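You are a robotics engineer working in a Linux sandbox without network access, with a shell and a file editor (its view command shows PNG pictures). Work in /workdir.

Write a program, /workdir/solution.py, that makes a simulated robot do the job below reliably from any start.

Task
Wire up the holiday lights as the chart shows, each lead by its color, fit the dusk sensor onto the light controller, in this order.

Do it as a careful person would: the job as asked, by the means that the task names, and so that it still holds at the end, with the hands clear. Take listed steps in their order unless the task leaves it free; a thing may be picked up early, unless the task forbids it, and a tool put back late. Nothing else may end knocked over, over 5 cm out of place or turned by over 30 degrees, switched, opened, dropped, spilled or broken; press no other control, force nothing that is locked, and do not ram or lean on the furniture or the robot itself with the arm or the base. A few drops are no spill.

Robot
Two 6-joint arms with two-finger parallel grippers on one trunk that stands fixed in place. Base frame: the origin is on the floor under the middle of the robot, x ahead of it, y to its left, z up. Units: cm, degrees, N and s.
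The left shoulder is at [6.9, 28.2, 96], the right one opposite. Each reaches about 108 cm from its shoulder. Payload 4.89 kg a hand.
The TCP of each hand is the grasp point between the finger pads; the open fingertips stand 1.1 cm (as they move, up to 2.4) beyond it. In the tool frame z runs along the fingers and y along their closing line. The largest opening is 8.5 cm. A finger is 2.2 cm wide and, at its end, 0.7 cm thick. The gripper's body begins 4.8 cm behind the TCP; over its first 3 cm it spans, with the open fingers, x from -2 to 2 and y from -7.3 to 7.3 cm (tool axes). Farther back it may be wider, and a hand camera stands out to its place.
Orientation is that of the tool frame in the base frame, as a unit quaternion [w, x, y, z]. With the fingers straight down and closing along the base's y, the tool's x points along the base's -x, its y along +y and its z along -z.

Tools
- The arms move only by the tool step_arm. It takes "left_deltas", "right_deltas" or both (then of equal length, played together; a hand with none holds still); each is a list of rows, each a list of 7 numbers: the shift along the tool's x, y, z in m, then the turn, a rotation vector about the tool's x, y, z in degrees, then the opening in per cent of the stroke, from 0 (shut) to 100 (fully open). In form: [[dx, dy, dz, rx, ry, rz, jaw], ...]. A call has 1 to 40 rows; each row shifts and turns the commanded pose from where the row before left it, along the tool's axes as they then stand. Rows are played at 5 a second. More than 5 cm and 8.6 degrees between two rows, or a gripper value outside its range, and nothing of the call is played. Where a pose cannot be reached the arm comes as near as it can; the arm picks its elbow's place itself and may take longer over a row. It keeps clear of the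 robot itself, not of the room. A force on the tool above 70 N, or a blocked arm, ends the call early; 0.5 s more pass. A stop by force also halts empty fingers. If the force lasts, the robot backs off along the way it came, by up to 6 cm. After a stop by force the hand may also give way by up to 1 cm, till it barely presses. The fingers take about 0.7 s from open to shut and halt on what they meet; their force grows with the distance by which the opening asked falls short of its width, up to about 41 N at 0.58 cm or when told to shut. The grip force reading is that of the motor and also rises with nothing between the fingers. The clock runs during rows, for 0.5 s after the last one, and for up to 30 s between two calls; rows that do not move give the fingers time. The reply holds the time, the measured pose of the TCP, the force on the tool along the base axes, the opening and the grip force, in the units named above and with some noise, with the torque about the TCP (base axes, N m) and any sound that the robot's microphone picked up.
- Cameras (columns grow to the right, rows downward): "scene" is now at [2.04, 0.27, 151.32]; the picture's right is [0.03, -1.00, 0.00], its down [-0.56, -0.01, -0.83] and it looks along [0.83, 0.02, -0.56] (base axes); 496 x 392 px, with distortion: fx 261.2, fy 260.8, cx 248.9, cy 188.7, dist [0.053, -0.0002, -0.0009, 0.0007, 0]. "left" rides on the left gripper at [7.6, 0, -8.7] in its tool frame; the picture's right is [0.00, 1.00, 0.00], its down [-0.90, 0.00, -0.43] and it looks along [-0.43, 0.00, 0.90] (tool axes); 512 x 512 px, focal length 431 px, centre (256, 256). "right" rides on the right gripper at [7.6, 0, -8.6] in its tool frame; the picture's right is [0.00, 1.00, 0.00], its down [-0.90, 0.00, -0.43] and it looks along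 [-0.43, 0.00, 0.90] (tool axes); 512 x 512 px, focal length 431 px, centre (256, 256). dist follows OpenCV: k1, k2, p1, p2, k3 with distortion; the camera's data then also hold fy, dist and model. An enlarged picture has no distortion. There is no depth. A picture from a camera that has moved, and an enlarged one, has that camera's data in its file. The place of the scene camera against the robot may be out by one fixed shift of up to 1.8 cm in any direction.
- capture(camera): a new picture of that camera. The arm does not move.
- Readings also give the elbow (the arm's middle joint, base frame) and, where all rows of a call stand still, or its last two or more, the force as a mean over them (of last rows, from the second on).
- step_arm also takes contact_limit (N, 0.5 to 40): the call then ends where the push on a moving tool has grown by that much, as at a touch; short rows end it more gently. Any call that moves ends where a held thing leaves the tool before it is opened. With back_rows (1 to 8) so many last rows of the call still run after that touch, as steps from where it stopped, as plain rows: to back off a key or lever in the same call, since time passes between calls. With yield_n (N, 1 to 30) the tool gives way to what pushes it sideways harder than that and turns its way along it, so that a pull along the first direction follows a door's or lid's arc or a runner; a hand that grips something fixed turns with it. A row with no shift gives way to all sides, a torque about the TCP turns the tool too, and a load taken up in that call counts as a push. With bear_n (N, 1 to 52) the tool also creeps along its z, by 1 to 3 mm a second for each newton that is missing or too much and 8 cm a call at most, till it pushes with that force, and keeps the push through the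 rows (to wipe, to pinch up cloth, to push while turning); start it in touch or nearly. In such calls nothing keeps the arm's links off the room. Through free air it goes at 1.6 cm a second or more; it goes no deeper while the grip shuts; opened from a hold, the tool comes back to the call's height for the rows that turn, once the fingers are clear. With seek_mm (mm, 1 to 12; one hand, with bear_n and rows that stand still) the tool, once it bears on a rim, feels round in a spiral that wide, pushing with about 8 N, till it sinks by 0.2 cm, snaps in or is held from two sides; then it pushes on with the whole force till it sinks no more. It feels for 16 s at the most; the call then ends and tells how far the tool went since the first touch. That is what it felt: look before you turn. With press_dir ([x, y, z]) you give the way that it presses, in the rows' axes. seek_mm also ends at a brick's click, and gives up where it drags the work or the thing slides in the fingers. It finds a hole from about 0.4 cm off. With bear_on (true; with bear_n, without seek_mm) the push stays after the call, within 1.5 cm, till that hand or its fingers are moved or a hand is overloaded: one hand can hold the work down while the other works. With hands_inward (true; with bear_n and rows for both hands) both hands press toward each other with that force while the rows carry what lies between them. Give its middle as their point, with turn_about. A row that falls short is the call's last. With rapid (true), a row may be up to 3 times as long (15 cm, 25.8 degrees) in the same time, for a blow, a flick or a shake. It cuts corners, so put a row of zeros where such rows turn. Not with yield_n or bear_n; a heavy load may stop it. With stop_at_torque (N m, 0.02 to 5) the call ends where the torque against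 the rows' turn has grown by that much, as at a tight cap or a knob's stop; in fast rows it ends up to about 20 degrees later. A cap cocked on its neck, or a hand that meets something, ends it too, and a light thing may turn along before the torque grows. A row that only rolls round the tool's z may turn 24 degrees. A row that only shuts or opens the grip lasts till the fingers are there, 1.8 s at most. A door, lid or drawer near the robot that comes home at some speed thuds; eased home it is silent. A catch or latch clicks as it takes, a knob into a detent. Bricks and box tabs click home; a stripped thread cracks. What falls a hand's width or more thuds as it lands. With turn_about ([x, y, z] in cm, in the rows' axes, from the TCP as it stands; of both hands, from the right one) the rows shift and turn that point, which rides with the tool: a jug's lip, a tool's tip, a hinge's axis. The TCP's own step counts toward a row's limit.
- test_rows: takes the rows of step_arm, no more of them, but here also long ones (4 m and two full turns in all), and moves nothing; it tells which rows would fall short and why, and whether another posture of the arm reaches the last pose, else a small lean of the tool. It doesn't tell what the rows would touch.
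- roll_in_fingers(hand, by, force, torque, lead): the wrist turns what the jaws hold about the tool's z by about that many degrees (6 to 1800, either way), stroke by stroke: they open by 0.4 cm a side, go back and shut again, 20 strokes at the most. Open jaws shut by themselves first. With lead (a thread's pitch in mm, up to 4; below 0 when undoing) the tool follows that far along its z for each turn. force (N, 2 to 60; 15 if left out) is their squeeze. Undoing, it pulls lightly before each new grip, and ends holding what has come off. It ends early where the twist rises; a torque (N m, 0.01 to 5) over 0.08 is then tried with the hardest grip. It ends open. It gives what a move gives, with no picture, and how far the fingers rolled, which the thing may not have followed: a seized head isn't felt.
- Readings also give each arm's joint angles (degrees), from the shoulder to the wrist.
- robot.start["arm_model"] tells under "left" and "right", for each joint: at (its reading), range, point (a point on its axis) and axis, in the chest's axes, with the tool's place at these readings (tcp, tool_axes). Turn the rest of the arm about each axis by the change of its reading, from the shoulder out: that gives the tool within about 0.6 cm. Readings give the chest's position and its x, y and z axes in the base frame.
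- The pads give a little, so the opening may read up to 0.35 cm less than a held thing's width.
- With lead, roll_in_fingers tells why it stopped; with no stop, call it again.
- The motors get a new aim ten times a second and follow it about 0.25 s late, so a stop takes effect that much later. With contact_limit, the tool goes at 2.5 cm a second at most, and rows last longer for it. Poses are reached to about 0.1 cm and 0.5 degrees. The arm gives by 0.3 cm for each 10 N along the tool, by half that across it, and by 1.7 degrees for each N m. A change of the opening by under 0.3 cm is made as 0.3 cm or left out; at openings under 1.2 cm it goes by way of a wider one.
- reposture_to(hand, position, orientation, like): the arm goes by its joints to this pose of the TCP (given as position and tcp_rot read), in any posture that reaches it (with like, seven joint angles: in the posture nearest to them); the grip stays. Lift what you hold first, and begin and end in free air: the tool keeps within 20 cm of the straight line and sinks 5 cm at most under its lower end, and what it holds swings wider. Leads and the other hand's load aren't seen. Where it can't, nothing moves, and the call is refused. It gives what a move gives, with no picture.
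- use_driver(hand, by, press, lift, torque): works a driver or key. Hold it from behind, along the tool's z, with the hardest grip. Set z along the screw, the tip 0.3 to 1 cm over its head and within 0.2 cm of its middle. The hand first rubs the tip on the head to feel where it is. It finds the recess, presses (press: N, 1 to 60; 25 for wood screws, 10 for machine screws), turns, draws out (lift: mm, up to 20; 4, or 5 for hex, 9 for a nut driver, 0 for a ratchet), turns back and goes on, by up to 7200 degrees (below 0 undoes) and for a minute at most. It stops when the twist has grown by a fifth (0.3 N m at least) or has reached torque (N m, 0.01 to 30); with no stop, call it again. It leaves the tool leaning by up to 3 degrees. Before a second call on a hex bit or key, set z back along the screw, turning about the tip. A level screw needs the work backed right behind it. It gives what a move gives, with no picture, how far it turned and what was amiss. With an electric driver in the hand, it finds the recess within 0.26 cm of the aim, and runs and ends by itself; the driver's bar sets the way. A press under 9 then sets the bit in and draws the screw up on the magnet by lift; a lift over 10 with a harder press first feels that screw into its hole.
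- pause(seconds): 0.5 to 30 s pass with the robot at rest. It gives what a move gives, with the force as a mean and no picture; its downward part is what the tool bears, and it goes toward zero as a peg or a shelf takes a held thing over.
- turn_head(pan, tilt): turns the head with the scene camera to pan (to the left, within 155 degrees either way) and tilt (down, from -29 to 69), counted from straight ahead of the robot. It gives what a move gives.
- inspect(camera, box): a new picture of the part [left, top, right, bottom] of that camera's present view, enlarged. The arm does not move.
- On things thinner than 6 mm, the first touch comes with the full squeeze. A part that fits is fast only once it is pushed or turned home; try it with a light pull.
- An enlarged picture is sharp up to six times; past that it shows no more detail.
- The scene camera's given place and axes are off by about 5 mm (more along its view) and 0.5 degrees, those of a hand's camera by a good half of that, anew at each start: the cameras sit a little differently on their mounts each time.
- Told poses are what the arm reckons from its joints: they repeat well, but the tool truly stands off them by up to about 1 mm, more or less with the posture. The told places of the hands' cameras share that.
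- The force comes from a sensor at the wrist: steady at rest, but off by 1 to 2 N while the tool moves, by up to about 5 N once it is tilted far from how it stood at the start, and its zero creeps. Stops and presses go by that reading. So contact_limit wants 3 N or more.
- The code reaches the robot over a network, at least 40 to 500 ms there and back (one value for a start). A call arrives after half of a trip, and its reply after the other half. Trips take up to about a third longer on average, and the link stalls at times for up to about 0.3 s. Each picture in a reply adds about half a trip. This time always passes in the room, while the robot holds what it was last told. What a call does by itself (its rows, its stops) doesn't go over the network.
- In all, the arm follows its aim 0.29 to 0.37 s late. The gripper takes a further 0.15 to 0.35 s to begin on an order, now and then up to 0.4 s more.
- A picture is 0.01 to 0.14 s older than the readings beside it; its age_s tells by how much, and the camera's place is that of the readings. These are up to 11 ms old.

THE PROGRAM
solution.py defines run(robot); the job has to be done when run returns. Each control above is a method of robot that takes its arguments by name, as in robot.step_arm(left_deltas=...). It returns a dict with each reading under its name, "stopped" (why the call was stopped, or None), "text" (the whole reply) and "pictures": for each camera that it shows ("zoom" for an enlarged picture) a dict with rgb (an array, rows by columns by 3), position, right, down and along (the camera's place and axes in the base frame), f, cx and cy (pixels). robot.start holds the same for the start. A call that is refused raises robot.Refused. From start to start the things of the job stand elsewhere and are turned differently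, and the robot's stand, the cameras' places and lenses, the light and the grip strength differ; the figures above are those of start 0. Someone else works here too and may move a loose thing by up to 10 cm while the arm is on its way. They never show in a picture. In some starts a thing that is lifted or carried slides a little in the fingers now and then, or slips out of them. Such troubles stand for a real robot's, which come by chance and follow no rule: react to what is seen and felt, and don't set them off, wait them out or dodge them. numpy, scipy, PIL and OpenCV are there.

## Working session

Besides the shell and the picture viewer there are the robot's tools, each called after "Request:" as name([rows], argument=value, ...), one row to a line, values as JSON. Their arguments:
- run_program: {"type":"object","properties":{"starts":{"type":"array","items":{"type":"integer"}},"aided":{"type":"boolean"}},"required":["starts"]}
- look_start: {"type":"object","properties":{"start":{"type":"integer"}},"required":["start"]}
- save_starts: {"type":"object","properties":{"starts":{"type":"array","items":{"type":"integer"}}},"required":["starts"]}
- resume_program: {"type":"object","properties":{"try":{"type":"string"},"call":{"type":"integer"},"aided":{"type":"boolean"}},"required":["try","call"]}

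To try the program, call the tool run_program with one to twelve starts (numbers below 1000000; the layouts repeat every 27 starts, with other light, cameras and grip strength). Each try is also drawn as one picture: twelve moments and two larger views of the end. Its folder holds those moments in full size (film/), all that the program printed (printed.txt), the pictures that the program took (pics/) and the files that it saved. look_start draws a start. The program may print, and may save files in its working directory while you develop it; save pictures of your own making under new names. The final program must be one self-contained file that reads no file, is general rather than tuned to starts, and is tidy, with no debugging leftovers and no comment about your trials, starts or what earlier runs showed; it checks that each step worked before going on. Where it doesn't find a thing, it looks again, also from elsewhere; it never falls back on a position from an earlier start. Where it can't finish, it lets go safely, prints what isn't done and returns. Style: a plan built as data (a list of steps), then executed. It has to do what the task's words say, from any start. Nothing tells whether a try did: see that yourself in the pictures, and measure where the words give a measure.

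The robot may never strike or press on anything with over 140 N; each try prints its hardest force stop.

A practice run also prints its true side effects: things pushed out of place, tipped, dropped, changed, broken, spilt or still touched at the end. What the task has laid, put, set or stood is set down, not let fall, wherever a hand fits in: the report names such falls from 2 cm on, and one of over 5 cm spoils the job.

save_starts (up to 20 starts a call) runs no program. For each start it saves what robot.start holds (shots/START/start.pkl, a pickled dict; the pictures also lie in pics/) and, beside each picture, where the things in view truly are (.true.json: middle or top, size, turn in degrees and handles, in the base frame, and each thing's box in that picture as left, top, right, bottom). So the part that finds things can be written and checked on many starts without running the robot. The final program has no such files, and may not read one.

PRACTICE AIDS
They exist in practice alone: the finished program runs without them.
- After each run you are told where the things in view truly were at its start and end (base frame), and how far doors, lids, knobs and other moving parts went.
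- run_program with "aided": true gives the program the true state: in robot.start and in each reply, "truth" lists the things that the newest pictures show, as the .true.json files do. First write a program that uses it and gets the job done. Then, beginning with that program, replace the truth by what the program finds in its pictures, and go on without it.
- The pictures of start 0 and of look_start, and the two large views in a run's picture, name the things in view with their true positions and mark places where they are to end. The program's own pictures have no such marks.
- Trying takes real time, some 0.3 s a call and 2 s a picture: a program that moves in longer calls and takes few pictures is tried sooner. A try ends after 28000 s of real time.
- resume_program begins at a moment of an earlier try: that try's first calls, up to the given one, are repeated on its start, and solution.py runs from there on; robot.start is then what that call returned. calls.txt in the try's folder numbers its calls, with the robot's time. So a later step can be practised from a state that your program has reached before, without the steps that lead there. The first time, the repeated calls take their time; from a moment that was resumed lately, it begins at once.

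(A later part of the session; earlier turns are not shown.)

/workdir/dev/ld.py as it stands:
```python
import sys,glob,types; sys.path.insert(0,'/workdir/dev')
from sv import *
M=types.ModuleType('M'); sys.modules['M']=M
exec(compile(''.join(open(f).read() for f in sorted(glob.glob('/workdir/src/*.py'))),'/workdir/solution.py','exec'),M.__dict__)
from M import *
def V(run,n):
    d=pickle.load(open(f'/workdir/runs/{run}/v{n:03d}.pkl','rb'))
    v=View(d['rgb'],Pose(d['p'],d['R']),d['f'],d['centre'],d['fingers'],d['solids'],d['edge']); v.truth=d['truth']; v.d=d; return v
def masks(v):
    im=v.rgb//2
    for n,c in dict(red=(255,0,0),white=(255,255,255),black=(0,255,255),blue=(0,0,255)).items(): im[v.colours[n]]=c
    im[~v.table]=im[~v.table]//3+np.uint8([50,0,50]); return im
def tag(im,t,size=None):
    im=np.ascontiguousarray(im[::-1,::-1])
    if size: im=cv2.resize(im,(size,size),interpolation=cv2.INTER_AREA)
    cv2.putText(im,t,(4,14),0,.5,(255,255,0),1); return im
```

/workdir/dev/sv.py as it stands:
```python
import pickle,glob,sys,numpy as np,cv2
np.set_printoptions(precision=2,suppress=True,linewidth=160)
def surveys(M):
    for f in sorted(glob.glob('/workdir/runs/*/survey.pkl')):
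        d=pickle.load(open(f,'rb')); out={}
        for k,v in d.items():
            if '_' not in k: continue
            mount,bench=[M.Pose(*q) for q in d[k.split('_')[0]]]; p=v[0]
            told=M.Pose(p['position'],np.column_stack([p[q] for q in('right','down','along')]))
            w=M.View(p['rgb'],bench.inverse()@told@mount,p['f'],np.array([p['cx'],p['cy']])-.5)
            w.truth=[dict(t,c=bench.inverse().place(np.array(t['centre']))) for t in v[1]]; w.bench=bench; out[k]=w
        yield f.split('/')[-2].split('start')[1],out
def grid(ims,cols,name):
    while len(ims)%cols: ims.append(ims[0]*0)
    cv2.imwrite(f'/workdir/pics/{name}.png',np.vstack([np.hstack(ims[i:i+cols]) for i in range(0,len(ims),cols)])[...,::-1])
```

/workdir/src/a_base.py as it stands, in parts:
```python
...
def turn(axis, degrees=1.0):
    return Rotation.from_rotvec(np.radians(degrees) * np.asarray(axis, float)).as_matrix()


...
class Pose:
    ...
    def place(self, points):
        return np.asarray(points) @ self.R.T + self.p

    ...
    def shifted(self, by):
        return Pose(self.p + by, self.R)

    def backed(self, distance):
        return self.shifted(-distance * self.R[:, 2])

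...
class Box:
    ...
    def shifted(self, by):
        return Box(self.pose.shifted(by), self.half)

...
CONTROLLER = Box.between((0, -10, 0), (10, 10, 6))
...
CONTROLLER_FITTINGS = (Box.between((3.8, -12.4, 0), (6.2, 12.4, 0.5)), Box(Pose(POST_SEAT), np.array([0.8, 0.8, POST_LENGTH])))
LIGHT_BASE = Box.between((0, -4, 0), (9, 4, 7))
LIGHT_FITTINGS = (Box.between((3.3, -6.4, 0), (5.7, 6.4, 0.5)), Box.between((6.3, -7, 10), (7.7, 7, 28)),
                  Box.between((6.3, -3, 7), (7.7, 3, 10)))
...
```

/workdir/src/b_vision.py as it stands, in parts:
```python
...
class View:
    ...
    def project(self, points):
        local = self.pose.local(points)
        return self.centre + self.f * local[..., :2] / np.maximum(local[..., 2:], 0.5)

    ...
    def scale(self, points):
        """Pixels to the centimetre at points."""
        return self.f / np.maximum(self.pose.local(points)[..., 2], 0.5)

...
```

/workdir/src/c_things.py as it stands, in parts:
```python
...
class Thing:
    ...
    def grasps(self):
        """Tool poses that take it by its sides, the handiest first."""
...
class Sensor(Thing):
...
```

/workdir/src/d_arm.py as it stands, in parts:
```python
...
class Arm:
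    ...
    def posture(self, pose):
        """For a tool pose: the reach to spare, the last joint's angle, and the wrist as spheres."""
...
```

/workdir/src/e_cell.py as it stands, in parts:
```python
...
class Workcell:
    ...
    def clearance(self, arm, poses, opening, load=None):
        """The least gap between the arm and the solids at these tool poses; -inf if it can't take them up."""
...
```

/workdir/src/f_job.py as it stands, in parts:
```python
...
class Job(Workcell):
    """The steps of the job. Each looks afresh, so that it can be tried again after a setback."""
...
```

View /workdir/pics/a.png

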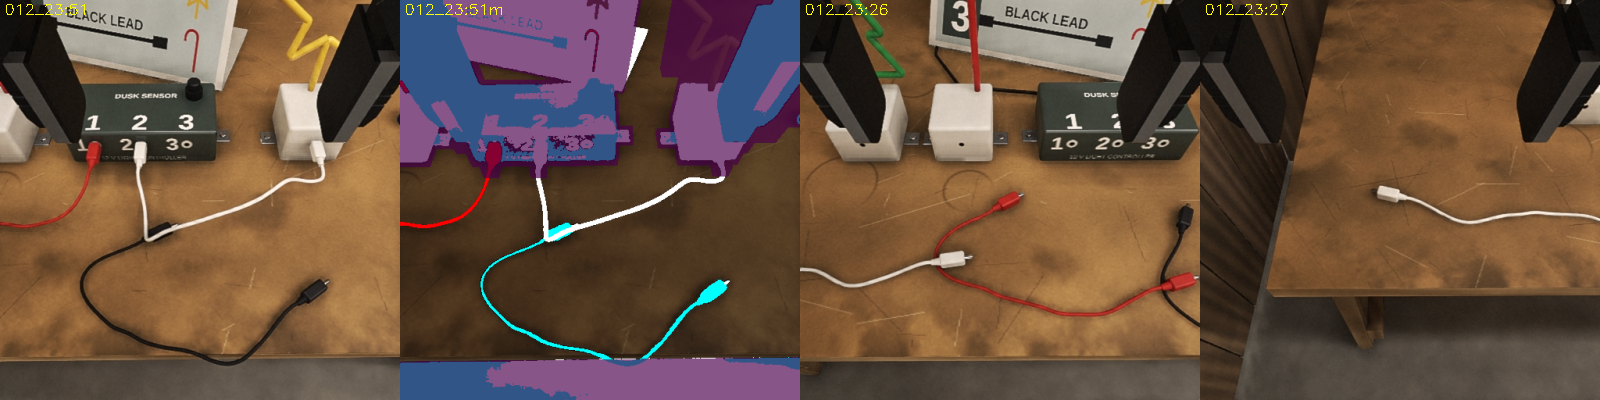

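```bash
cd /workdir && rm -f pics/a.png; grep -v '    \. ' runs/012_start1/log.txt | grep -B1 'blue sensor \[\|INHAND dusk' | head -22 | cut -c1-130; cat > /tmp/t3.py <<'E'
import sys; sys.path.insert(0,'/workdir/dev')
from ld import *
ims=[]
for r in ('012_start0','012_start1','012_start23','012_start6'):
  k=0
  for f in sorted(glob.glob(f'runs/{r}/v*.pkl'))[12:]:
    n=int(f[-7:-4]); v=V(r,n); T=[t for t in v.truth if t['name']=='dusk sensor']
    if T and (v.scale(T[0]['c'])>15 or r[-1]=='6' and n in(18,57)) and k<5:
        c=T[0]['c']; px=v.project(c); P=Pose([c[0],c[1],c[2]-.2]); z=48/v.scale(c); k+=1
        A=np.array([[z,0,150-z*px[0]],[0,z,150-z*px[1]]]); im=cv2.warpAffine(v.rgb,A,(300,300),flags=cv2.INTER_CUBIC)
        im=(255*(im/255)**.7).astype(np.uint8)
        for q in v.project(P.place(np.vstack([Sensor.body[:16],Sensor.body[-16:],Sensor.dome[:16]]))): cv2.circle(im,tuple((A@[*q,1]).round().astype(int)),1,(255,255,0),-1)
        ims.append(tag(im,f'{r}:{n}'))
print(T and T[0]); grid(ims,5,'a')
E
python /tmp/t3.py
cat > dev/fake.py <<'E'
from ld import *
class R:
    start={}
    class Refused(Exception): pass
def cell(x0,y0,chart):
    j=Job(R); j.housings,j.fittings=[CONTROLLER],list(CONTROLLER_FITTINGS); j.edge=-25.3
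    for n,y in (('star',-23),('cane',20.5),('tree',33.5)):
        j.sockets[n]=np.array([0,y,3.8]); j.housings.append(LIGHT_BASE.shifted(y*Y)); j.fittings+=[b.shifted(y*Y) for b in LIGHT_FITTINGS]
    j.chart=Pose([chart[0],chart[1],13.55],turn(Z,chart[2])@turn(Y,29.5))
    for a in j.arms: a.bench=Pose([x0,y0,73])
    return j
E
cat > /tmp/t4.py <<'E'
import sys; sys.path.insert(0,'/workdir/dev')
from fake import *
for name,x0,y0,ch,p in (('6',88,5,(28.5,-5.3,-2),(16.35,-11.4)),('13',83,0,(31.9,-7.1,11),(14,-2)),('18',83,-20,(27.7,-2.7,-2),(13.4,-17)),('11',83,0,(29,-1.9,12),(26.2,-41.5))):
    j=cell(x0,y0,ch); t=Sensor('blue',Pose([*p,1.2])); res=[]
    W=list(itertools.product(range(-175,181,5),range(-55,56,3))); t.approaches=lambda:W
    for w,g in zip(W,t.grasps()):
        for a in j.arms:
            if a.posture(g)[0]>0:
                c=j.clearance(a,[g.backed(b) for b in (0,2.3,4.6,7)],4.4)
                res.append((round(float(min(c,9)),2),a.name,w,round(float(a.posture(g)[0]),1)))
    res.sort(reverse=True); print(name,sum(r[0]>.35 for r in res),res[:6])
E
python /tmp/t4.py
```

```text
[70]   look 20 right
[70]    found blue sensor [-4.85 -3.24  1.2 ] hd-2 up1 mis0.10 | true [-5.08 -3.23  1.37] hd166 tilt0
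[70]  take blue sensor [-4.85 -3.24  1.2 ] hd-2 up1 mis0.10
[75]   look 21 right
[75]    found blue sensor [-4.77 -3.29  1.2 ] hd1 up1 mis0.08 | true [-5.08 -3.23  1.37] hd166 tilt0
--
[1063]   look 58 right
[1063]    found blue sensor [  8.05 -40.     1.2 ] hd2 up1 mis0.12 | true [  7.82 -40.04   1.37] hd165 tilt0
[1063]  take blue sensor [  8.05 -40.     1.2 ] hd2 up1 mis0.12
[1068]   look 59 right
[1068]    found blue sensor [  8.14 -40.05   1.2 ] hd-0 up1 mis0.07 | true [  7.82 -40.04   1.37] hd165 tilt0
--
[1105]   look 60 right
[1105]    INHAND dusk sensor err [-0.25 -0.05  0.12] tilt0 yaw76.0
--
[1362]   look 62 right
[1362]    found blue sensor [-14.17  -1.1    1.7 ] hd70 up0 mis0.03 | true [-14.18  -1.03   1.67] hd-4 tilt94
[1362]  take blue sensor [-14.17  -1.1    1.7 ] hd70 up0 mis0.03
[1372]   look 63 left
[1372]    found blue sensor [-14.81  -2.82   1.7 ] hd-153 up0 mis0.29 | true [-14.23  -1.12   1.65] hd-4 tilt94
[1378]   look 64 left
[1378]    found blue sensor [-14.1   -0.94   1.7 ] hd-6 up0 mis0.07 | true [-14.23  -1.12   1.65] hd-4 tilt94
[]
6 0 [(-1.19, 'right', (5, 38), 0.2), (-1.23, 'right', (175, -46), 0.4), (-1.25, 'right', (180, -49), 1.2), (-1.25, 'right', (175, -49), 0.6), (-1.28, 'right', (180, -43), 0.6), (-1.29, 'right', (0, 47), 1.1)]
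13 0 [(0.1, 'right', (5, 20), 0.2), (0.09, 'right', (180, -22), 0.6), (-0.01, 'right', (0, 23), 0.9), (-0.06, 'right', (10, 20), 0.5), (-0.09, 'right', (175, -22), 0.2), (-0.09, 'right', (-175, -22), 0.9)]
18 3 [(0.71, 'right', (105, -31), 3.1), (0.52, 'right', (105, -34), 3.2), (0.46, 'right', (110, -34), 4.3), (0.25, 'right', (105, -28), 3.1), (0.18, 'right', (110, -31), 4.2), (0.13, 'right', (100, -37), 1.9)]
11 138 [(0.74, 'right', (160, -34), 0.3), (0.74, 'right', (35, 41), 0.5), (0.74, 'right', (35, 38), 0.0), (0.74, 'right', (30, 41), 1.2), (0.74, 'right', (30, 38), 0.6), (0.74, 'right', (25, 41), 1.7)]
```

View /workdir/pics/a.png

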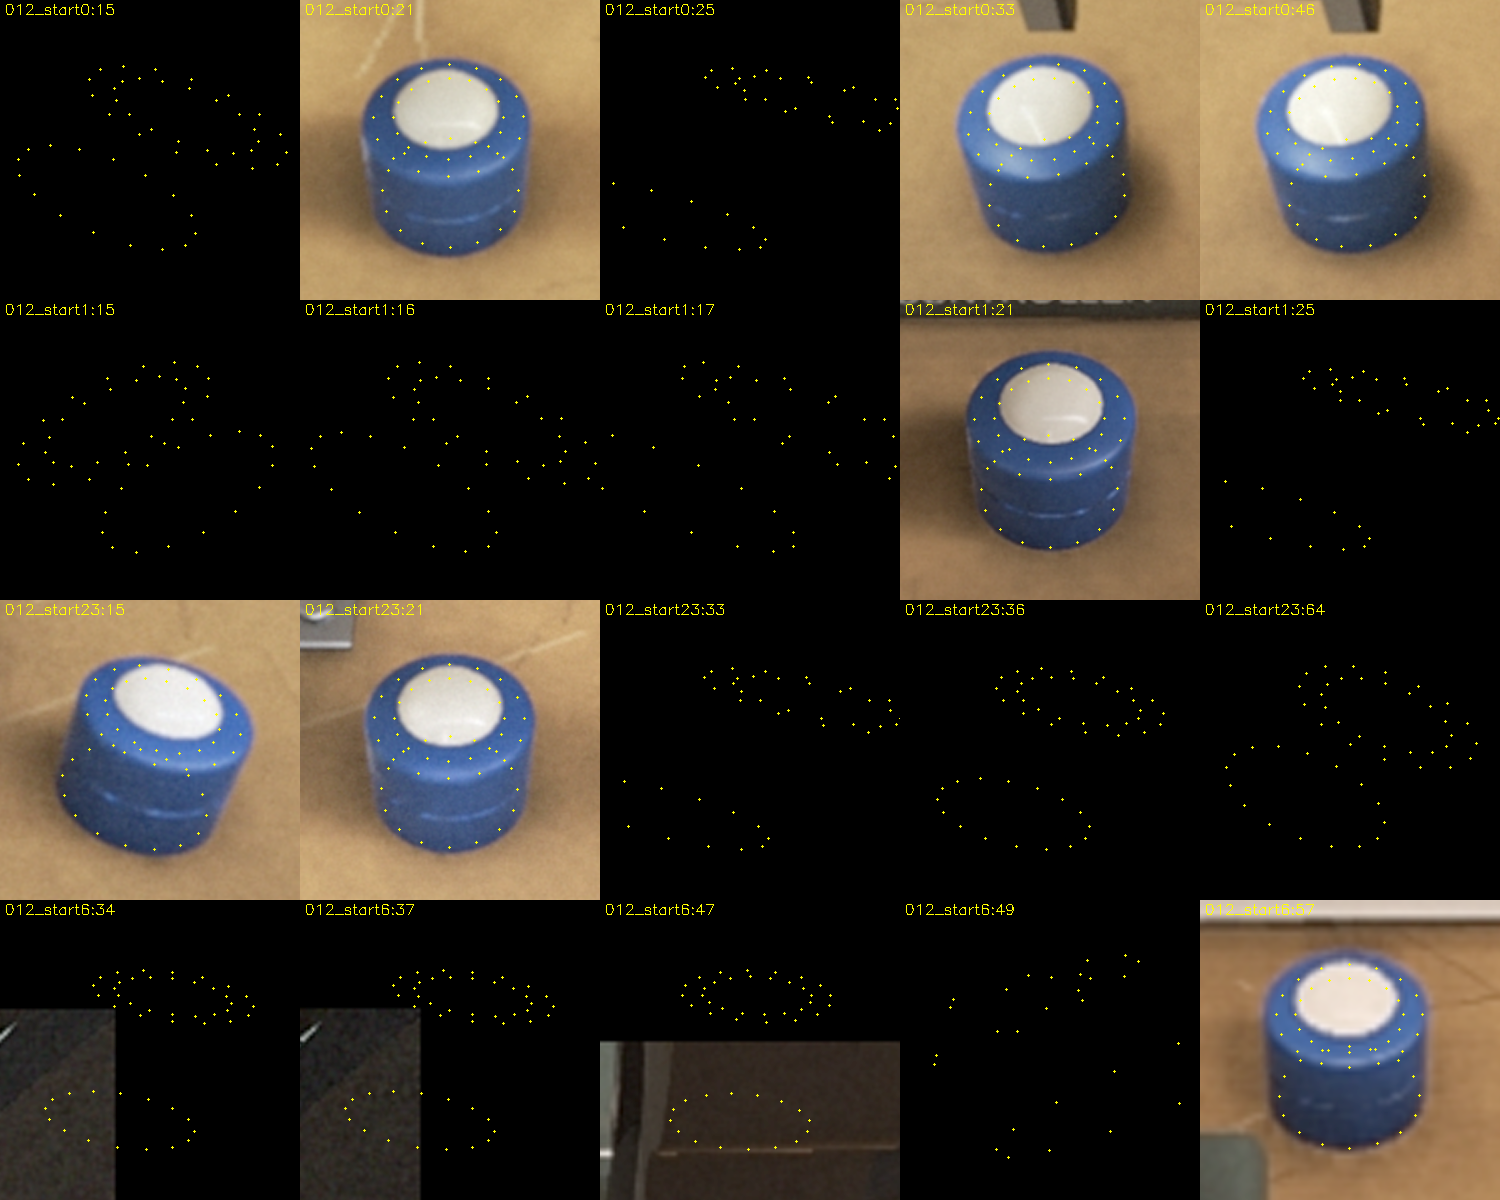

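```bash
cd /workdir && cat mk.sh && cat src/a_base.py src/b_vision.py
```

```text
#!/bin/bash
cd /workdir; cat src/*.py > solution.py; [ "$1" = final ] || cat dev/hook.py >> solution.py; python -m py_compile solution.py && wc -l solution.py
"""Wire the holiday lights as the chart shows, then fit the dusk sensor.

Each hand camera is first calibrated on the controller's sockets. From then on all places are in
the bench frame: the origin lies on the table under the middle socket, x points into the sockets,
y to the left and z up. Units are cm, degrees and N.
"""
import itertools
from collections.abc import Callable
from contextlib import suppress
from dataclasses import dataclass, field, replace
from functools import cached_property

import cv2
import numpy as np
from scipy.optimize import least_squares
from scipy.spatial import cKDTree
from scipy.spatial.transform import Rotation
from scipy.special import expit

X, Y, Z = np.eye(3)

# The hand, in the tool frame.
STROKE = 8.5
CAMERA_PLACE = np.array([7.6, 0.0, -8.7])
CAMERA_AXIS = np.array([-0.43, 0.0, 0.903])

# The arm: where the left one's first two axes meet, and its lengths from there to the TCP.
SHOULDER = np.array([6.0, 42.0, 96.0])
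ARM_LENGTH, ARM_OFFSET, WRIST_LENGTH, HAND_LENGTH = 81.0, 13.3, 10.0, 24.2
ROLL_LIMIT = 170.0
STIFFNESS = 40.0

# Ways of working: heights, the x of the lane for carrying leads, forces, and offsets at which to feel for a seat.
HOVER, LIFT, LANE = 7.0, 4.4, -11.0
TOUCH, CARRY_GUARD, TEST_PULL, PUSHES = 4.0, 7.0, 2.5, (22.0, 46.0)
FEELING = [(0, 0), (-0.35, 0), (0.35, 0), (0, 0.35), (0, -0.35), (-0.7, 0), (0.7, 0)]
CLEAR_MISFIT = 0.16
CALIBRATION_VIEWS = [(34, 0, 30, 0), (22, 12, 15, 0), (20, -15, 45, 0), (22, -40, 22, 0), (26, -5, 25, -25)]

# How far before and behind the sockets things are looked for.
TABLE_DEPTH = 45.0

# The controller.
SOCKET_HEIGHT = 3.8
OUTPUTS = np.array([[0.0, y, SOCKET_HEIGHT] for y in (6.0, 0.0, -6.0)])
POST_SEAT = np.array([7.0, -7.0, 7.2])
POST_LENGTH = 1.2

# The leads. A plug's frame lies in the middle of its body, with x along the pin.
LEAD_COLOURS = ("red", "white", "black")
LEAD_LENGTH = 37.0
CABLE_WIDTH = 0.4
PLUG_HALF = np.array([1.4, 0.7, 0.7])
PIN_LENGTH = 1.0

# The dusk sensor. Its frame lies in the middle of its blue body, with z through the dome.
SENSOR_RADIUS = 1.7
SENSOR_HALF = 1.2

# The lights, by the colour that they and their pictures on the chart have.
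LIGHTS = {"tree": "green", "star": "yellow", "cane": "red"}
HUES = {"green": (-0.85, -0.53), "yellow": (0.15, -0.99), "red": (1.0, 0.0)}

# The chart, from the middle of its sheet: the rows' heights, and the columns of drawn plugs and of lights.
CHART_HALF = np.array([0.5, 21.0, 14.85])
CHART_HEIGHT, CHART_LEAN = 13.55, 29.5
CHART_ROWS = (5.75, -1.85, -9.45)
CHART_PLUGS, CHART_ICONS = -9.5, -15.0


class Setback(Exception):
    """An attempt came to nothing; its step may be tried afresh."""


class Awkward(Setback):
    """A thing can't be taken as it lies."""


# ---------------------------------------------------------------------------------------- geometry

def unit(v):
    return v / np.linalg.norm(v, axis=-1, keepdims=True)


def turn(axis, degrees=1.0):
    return Rotation.from_rotvec(np.radians(degrees) * np.asarray(axis, float)).as_matrix()


def bearing(v):
    return np.degrees(np.arctan2(v[1], v[0]))


def attitude(heading=0.0, pitch=0.0, lean=0.0):
    """Tool axes: fingers down, pitched forward, leant to the left, then turned to a heading."""
    return turn(Z, heading) @ turn(X, lean) @ turn(Y, -pitch) @ np.diag([-1.0, 1.0, -1.0])


def corners(half):
    return np.array(list(itertools.product((-1, 1), repeat=3))) * half


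def ring(radius, level, count=16):
    angles = np.linspace(0, 2 * np.pi, count, endpoint=False)
    return np.column_stack([radius * np.cos(angles), radius * np.sin(angles), np.full(count, level)])


def turned(*profile):
    """Points on a body of revolution about z, given by radii and their levels."""
    return np.vstack([ring(radius, level) for radius, level in profile])


def lattice(xs, ys, zs):
    """Points at all combinations of the coordinates, one of which is a single value."""
    return np.stack(np.meshgrid(xs, ys, zs, indexing="ij"), -1).squeeze().astype(float)


@dataclass
class Pose:
    p: np.ndarray = field(default_factory=lambda: np.zeros(3))
    R: np.ndarray = field(default_factory=lambda: np.eye(3))

    def __post_init__(self):
        self.p = np.asarray(self.p, float)

    def __matmul__(self, other):
        return Pose(self.place(other.p), self.R @ other.R)

    def place(self, points):
        return np.asarray(points) @ self.R.T + self.p

    def local(self, points):
        return (np.asarray(points) - self.p) @ self.R

    def inverse(self):
        return Pose(-self.R.T @ self.p, self.R.T)

    def twist(self):
        return Rotation.from_matrix(self.R).as_rotvec(degrees=True)

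    def shifted(self, by):
        return Pose(self.p + by, self.R)

    def backed(self, distance):
        return self.shifted(-distance * self.R[:, 2])

    def way_to(self, other, stride, swing=8.0):
        """Evenly spaced poses that lead to another pose, that one included."""
        shift = other.p - self.p
        twist = (self.inverse() @ other).twist()
        count = int(max(np.linalg.norm(shift) / stride, np.linalg.norm(twist) / swing)) + 1
        return [Pose(self.p + shift * k / count, self.R @ turn(twist, k / count)) for k in range(1, count + 1)]


@dataclass
class Box:
    pose: Pose
    half: np.ndarray

    @classmethod
    def between(cls, low, high):
        return cls(Pose(np.add(low, high) / 2), np.subtract(high, low) / 2)

    @property
    def top(self):
        return self.pose.p[2] + self.half[2]

    def shifted(self, by):
        return Box(self.pose.shifted(by), self.half)

    def corners(self, margin=0.0):
        return self.pose.place(corners(np.add(self.half, margin)))

    def distance(self, points):
        beyond = np.abs(self.pose.local(points)) - self.half
        return np.linalg.norm(np.maximum(beyond, 0), axis=-1) + np.minimum(beyond.max(-1), 0)


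UNDER_TABLE = Box.between((-200, -200, -9), (200, 200, -0.45))
CONTROLLER = Box.between((0, -10, 0), (10, 10, 6))
POST_SHOULDER = Box.between(POST_SEAT - (1.1, 1.1, 1.2), POST_SEAT + (1.1, 1.1, 0))
CONTROLLER_FITTINGS = (Box.between((3.8, -12.4, 0), (6.2, 12.4, 0.5)), Box(Pose(POST_SEAT), np.array([0.8, 0.8, POST_LENGTH])))
LIGHT_BASE = Box.between((0, -4, 0), (9, 4, 7))
LIGHT_FITTINGS = (Box.between((3.3, -6.4, 0), (5.7, 6.4, 0.5)), Box.between((6.3, -7, 10), (7.7, 7, 28)),
                  Box.between((6.3, -3, 7), (7.7, 3, 10)))


def looking_at(point, distance, axes):
    """The tool pose that has a point in the middle of the hand camera's picture."""
    return Pose(point - axes @ (CAMERA_PLACE + distance * CAMERA_AXIS), axes)


def fingertip(opening):
    """How far the fingertips stand beyond the TCP: they swing on links."""
    return 1.1 + 0.925 * (np.sqrt(5.715 ** 2 - (opening / 2 - 0.5) ** 2) - 4.31)


def hand_spheres(opening):
    """The hand as spheres (x, y, z, radius) in the tool frame."""
    y, tip = opening / 2, fingertip(opening)
    quarter = [(0.8, y + 0.35, tip - 0.33, 0.35), (0.45, y + 0.7, tip - 1.3, 0.7), (0.45, y + 0.7, tip - 2.3, 0.7),
               (0.45, y + 0.7, tip - 3.3, 0.7), (0.9, y + 0.8, -2.3, 1.0), (0.55, y + 2.7, -3.1, 0.85),
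               (0.55, y / 2 + 4.4, -5.3, 0.9), (0.55, 6.1, -7.5, 0.85), (0, 2.3, -4.2, 1.9), (0, 1.8, -6.3, 1.95),
               (0, 2.6, -8.3, 1.95), (0, 2.0, -10.5, 1.9), (2.2, 1.0, -11.3, 1.5)]
    mirrored = [(a * x, b * y, z, r) for x, y, z, r in quarter for a in (-1, 1) for b in (-1, 1)]
    barrel = [(0, 0, z, 3.9) for z in np.arange(-13.5, -28, -2.25)]
    connector = [(-4.6, y, z, 0.9) for y in (-0.8, 0.8) for z in (-8.9, -10.9)]
    camera = [(8.1, 0, -9.8, 1.95), (5.3, 0, -11.2, 0.9)]
    return np.array(mirrored + barrel + connector + camera)



# ------------------------------------------------------------------------------------------ vision

def disc(size):
    size = int(size) // 2 * 2 + 1
    return cv2.getStructuringElement(cv2.MORPH_ELLIPSE, (size, size))


def opened(mask, size):
    return cv2.morphologyEx(mask.astype(np.uint8), cv2.MORPH_OPEN, disc(size)) > 0


def closed(mask, size):
    return ~opened(~mask, size)


def filled(mask):
    """A mask without specks, each of its patches grown to its convex hull."""
    mask = opened(mask, 3).astype(np.uint8)
    for outline in cv2.findContours(mask, cv2.RETR_EXTERNAL, cv2.CHAIN_APPROX_SIMPLE)[0]:
        cv2.fillConvexPoly(mask, cv2.convexHull(outline), 1)
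    return mask > 0


def lookup(image, pixels):
    """An image's values at pixels; zero outside the picture."""
    places = pixels.astype(np.float32).reshape(len(pixels), -1, 2)
    values = cv2.remap(image.astype(np.float32), places, None, cv2.INTER_LINEAR)
    return values.reshape(pixels.shape[:-1] + image.shape[2:])


def outside(pixels, points):
    """How far pixels lie outside the convex hull of points; below zero within it."""
    hull = points[cv2.convexHull(points.astype(np.float32), returnPoints=False).ravel()]
    normals = unit(np.roll(hull, -1, 0) - hull)[:, ::-1] * (1, -1)
    return (pixels @ normals.T - (hull * normals).sum(1)).max(1)


def tints(rgb):
    """Redness, blueness and lightness of each pixel, as logarithms."""
    r, g, b = np.moveaxis(np.log(cv2.GaussianBlur(rgb.astype(np.float32), (0, 0), 0.7) + 4), -1, 0)
    return np.dstack([r - g, b - g, g])


@dataclass
class View:
    """A picture with its camera's pose, what blocks the sight, and the table's near edge."""
    rgb: np.ndarray
    pose: Pose
    f: float
    centre: np.ndarray
    fingers: tuple = ()
    solids: tuple = ()
    edge: float = -TABLE_DEPTH

    def project(self, points):
        local = self.pose.local(points)
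        return self.centre + self.f * local[..., :2] / np.maximum(local[..., 2:], 0.5)

    def rays(self, pixels):
        flat = (np.asarray(pixels, float) - self.centre) / self.f
        return unit(np.concatenate([flat, np.ones_like(flat[..., :1])], -1)) @ self.pose.R.T

    def on_plane(self, pixels, normal, level):
        rays = self.rays(pixels)
        return self.pose.p + rays * ((level - self.pose.p @ normal) / (rays @ normal))[..., None]

    def scale(self, points):
        """Pixels to the centimetre at points."""
        return self.f / np.maximum(self.pose.local(points)[..., 2], 0.5)

    def sample(self, image, points):
        return lookup(image, self.project(points))

    def cover(self, shapes):
        """The pixels that convex shapes, given by their corners, take up."""
        mask = np.zeros(self.rgb.shape[:2], np.uint8)
        for points in shapes:
            if self.pose.local(points)[:, 2].max() > 0.5:
                cv2.fillConvexPoly(mask, cv2.convexHull(self.project(points).round().astype(np.int32)), 1)
        return mask > 0

    @cached_property
    def ground(self):
        """For each pixel, the point that it shows at the height of a cable on the table."""
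        return self.on_plane(np.dstack(np.indices(self.rgb.shape[:2])[::-1]), Z, CABLE_WIDTH / 2)

    @cached_property
    def unhidden(self):
        return ~self.cover((*self.fingers, *self.solids))

    @cached_property
    def table(self):
        """The pixels that show the table top or what lies loose on it."""
        return self.unhidden & (self.edge < self.ground[..., 0]) & (self.ground[..., 0] < TABLE_DEPTH)

    @cached_property
    def contrasts(self):
        """Redness, blueness and lightness against the wood of the table."""
        values = tints(self.rgb)
        warm = self.table & (values[..., 0] - values[..., 1] > 0.4)
        return np.moveaxis(values - np.median(values[warm] if warm.any() else values[0], 0), -1, 0)

    @cached_property
    def colours(self):
        """A mask for each colour."""
        red, blue, light = self.contrasts
        wood = (np.abs(red) < 0.2) & (np.abs(blue) < 0.17)
        around = [cv2.GaussianBlur((wood * v).astype(np.float32), (0, 0), 14) for v in (light, 1)]
        light = light - around[0] / (around[1] + 0.003)
        masks = {"red": red > 0.5, "blue": (blue > 0.75) & (red < -0.45),
                 "green": (red < -0.55) & (blue < 0.25), "yellow": (blue < -0.22) & (red < 0.05)}
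        plain = ~(masks["red"] | masks["blue"] | masks["green"])
        masks["white"] = plain & (blue > 0.25) & (red < 0.0) & (light > -0.2)
        masks["black"] = plain & (blue - 0.35 * light > 0.4) & (red < 0.1) & (light <= -0.2)
        masks["wood"] = wood
        return masks

    @cached_property
    def top(self):
        """The table's wood, with the leads that lie on it taken in."""
        size = 2.6 * self.scale(self.on_plane(self.centre, Z, 0))
        return self.table & closed(opened(self.colours["wood"], 3), min(size, 81))

    def leads(self, colours):
        """The pixels of leads of these colours on the table, without specks."""
        mask = np.zeros_like(self.table)
        for colour in colours:
            _, labels = cv2.connectedComponents((self.colours[colour] & self.top).astype(np.uint8))
            areas = np.bincount(labels.ravel(), self.scale(self.ground).ravel() ** -2.0)
            mask |= (labels > 0) & (areas[labels] > 1.2)
        return mask

    def room(self, points, colours):
        """How far the table is bare round points, where only leads of these colours count."""
        bare = np.pad((self.top & ~self.leads(colours))[1:-1, 1:-1], 1).astype(np.uint8)
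        return self.sample(cv2.distanceTransform(bare, cv2.DIST_L2, 5), points) / self.scale(points)


def find_holes(view):
    """Small dark spots with a light rim all round: the pixel and the width in pixels of each."""
    blue = cv2.GaussianBlur(view.rgb[..., 2].astype(np.float32), (0, 0), 0.6)
    light = cv2.morphologyEx(blue, cv2.MORPH_CLOSE, disc(21))
    holes = []
    for share in (0.55, 0.7):
        dark = (blue < share * light).astype(np.uint8)
        count, labels, stats, _ = cv2.connectedComponentsWithStats(dark, connectivity=4)
        for k in range(1, count):
            left, top, width, height, area = stats[k]
            if not (6 <= area <= 350 and area > 0.4 * width * height and max(width, height) < 3 * min(width, height)):
                continue
            if min(left, top) < 4 or left + width + 4 > blue.shape[1] or top + height + 4 > blue.shape[0]:
                continue
            window = np.s_[top - 4:top + height + 4, left - 4:left + width + 4]
            spot = (labels[window] == k).astype(np.uint8)
            grown = cv2.dilate(spot, disc(3)) > 0
            rim = blue[window][(cv2.dilate(spot, disc(5)) > 0) & ~grown]
            level = np.median(rim)
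            if level < 70 or rim.min() < 0.5 * level or blue[window][grown].min() > 0.55 * level:
                continue
            weight = np.clip(0.85 * level - blue[window], 0, None) * grown
            rows, columns = np.mgrid[window]
            pixel = np.array([(weight * columns).sum(), (weight * rows).sum()]) / weight.sum()
            if all(np.linalg.norm(pixel - other) > 3 for other, _ in holes):
                holes.append((pixel, max(width, height)))
    return holes


def find_outputs(view):
    """The controller's three sockets: their pixels, from the left, and their middle in space."""
    grey = view.rgb.mean(2)
    best = None
    for trio in itertools.combinations(find_holes(view), 3):
        pixels = np.array(sorted((pixel for pixel, _ in trio), key=lambda pixel: -pixel[0]))
        a, b, c = view.rays(pixels)
        ka, kc = np.linalg.lstsq(np.column_stack([a, c]), 2 * b, rcond=None)[0]
        along = unit(ka * a - kc * c)
        distance = np.linalg.norm(OUTPUTS[0] - OUTPUTS[2]) / np.linalg.norm(ka * a - kc * c)
        bend = distance * np.linalg.norm((ka * a + kc * c) / 2 - b)
        if bend > 0.1 or abs(along[2]) > 0.1 or along[1] < 0.8:
            continue
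        middle = view.pose.p + distance * b
        widths = np.array([width for _, width in trio]) / view.scale(middle)
        rims, beside = (view.sample(grey, middle + np.outer(OUTPUTS[:, 1] - off, along)) for off in (0.52, 1.6))
        if 0.35 < widths.min() and widths.max() < 1.05 and (beside < 0.7 * rims).all():
            if best is None or bend + abs(along[2]) < best[0]:
                best = bend + abs(along[2]), pixels, middle
    return best and best[1:]


def fit_calibration(sightings):
    """The camera's seat on the hand and the bench's pose, from several sightings of the outputs."""
    def unpack(v):
        return Pose(v[:3], turn(v[3:6])), Pose(v[6:9], turn(Z, v[9]))

    def misfit(v):
        mount, bench = unpack(v)
        errors = [replace(view, pose=view.pose @ mount).project(bench.place(OUTPUTS)) - pixels
                  for view, pixels, _ in sightings]
        return np.concatenate([np.ravel(errors), v[:6]])

    fit = least_squares(misfit, np.r_[np.zeros(6), sightings[-1][2] - OUTPUTS[1], 0.0], loss="soft_l1")
    if np.abs(fit.fun[:-6]).max() > 2.5:
        raise Setback("the sightings of the controller disagree")
    return unpack(fit.x)


def find_lights(view):
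    """The socket of each light in view, told apart by the colour of the stem above it."""
    found = {}
    for pixel, width in find_holes(view):
        socket = view.on_plane(pixel, X, 0)
        if abs(socket[2] - SOCKET_HEIGHT) > 0.7 or not 0.3 < width / view.scale(socket) < 1.1:
            continue
        face = view.sample(view.rgb.min(2), socket + ring(2.2, 0)[:, ::-1])
        stem = lattice(6.5, socket[1] + np.arange(-3.2, 3.2, 0.1), np.arange(7, 9, 0.1))
        shares = {name: view.sample(view.colours[colour], stem).mean() for name, colour in LIGHTS.items()}
        name = max(shares, key=shares.get)
        if face.min() > 90 and shares[name] > 0.03:
            found[name] = socket
    return found


def is_plugged(view, socket, colour):
    """Whether a plug of a colour shows before a socket, and the socket's hole doesn't."""
    rear = lattice(np.arange(-3.4, -2.4, 0.1), socket[1] + np.arange(-0.2, 0.21, 0.1), socket[2])
    holes = [np.linalg.norm(view.on_plane(pixel, X, 0) - socket) for pixel, _ in find_holes(view)]
    return view.sample(view.colours[colour], rear).mean() > 0.6 and min(holes, default=1) > 0.4


def lead_points(views, colours):
    """Points of the table on which leads of these colours lie."""
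    points = np.vstack([view.ground[view.leads(colours)] for view in views])
    return points[points[:, 0] < 8]


def gap_between(points, others):
    return cKDTree(others).query(points)[0].min(initial=np.inf)


def find_edge(view):
    """The x of the table's near edge."""
    xs = np.arange(-5, -45, -0.2)
    wood = view.sample(view.colours["wood"], lattice(xs, view.pose.p[1] + np.arange(-12, 12, 0.2), 0)).mean(1)
    return xs[np.argmax(np.append(wood[:-1], 0) < 0.2)]


def find_chart(view):
    """The chart's pose: its origin is the middle of the sheet, with z up the sheet and x into it."""
    _, blue, light = view.contrasts
    paper = filled((blue > 0.28) & (light > 0.05) & view.unhidden)
    outlines, _ = cv2.findContours(paper.astype(np.uint8), cv2.RETR_EXTERNAL, cv2.CHAIN_APPROX_NONE)
    outline = max(outlines, key=cv2.contourArea, default=None)
    if outline is None or cv2.contourArea(outline) < 15000:
        return None

    def pose(v):
        return Pose([v[0], v[1], CHART_HEIGHT], turn(Z, v[2]) @ turn(Y, CHART_LEAN))

    def errors(v):
        return outside(outline[:, 0], view.project(pose(v).place(corners(CHART_HALF * (0, 1, 1)))))

    middle = view.on_plane(outline[:, 0].mean(0), Z, CHART_HEIGHT)
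    rough = least_squares(errors, [middle[0], middle[1], 0.0], loss="soft_l1")
    fine = least_squares(errors, rough.x, loss="cauchy")
    return pose(fine.x) if np.percentile(np.abs(fine.fun), 60) < 2 else None


def read_chart(view, chart):
    """For each output, the lead's colour and the light that its row shows; None if that is unclear."""
    values = tints(view.rgb)

    def patch(y, z, width, height):
        points = lattice(0, y + np.linspace(-width, width, 30) / 2, z + np.linspace(-height, height, 30) / 2)
        return view.sample(values, chart.place(points)).reshape(-1, 3)

    rows = []
    for z in CHART_ROWS:
        icon = patch(CHART_ICONS, z, 6.0, 6.5)
        paper = np.median(icon, 0)
        red, _, light = np.median(patch(CHART_PLUGS, z, 1.4, 0.8), 0) - paper
        lead = "red" if red > 0.4 else "black" if light < -0.5 else "white"
        rows.append((lead, max(LIGHTS, key=lambda name: (icon.mean(0) - paper)[:2] @ HUES[LIGHTS[name]])))
    return rows if all(len(set(column)) == len(rows) for column in zip(*rows)) else None
```

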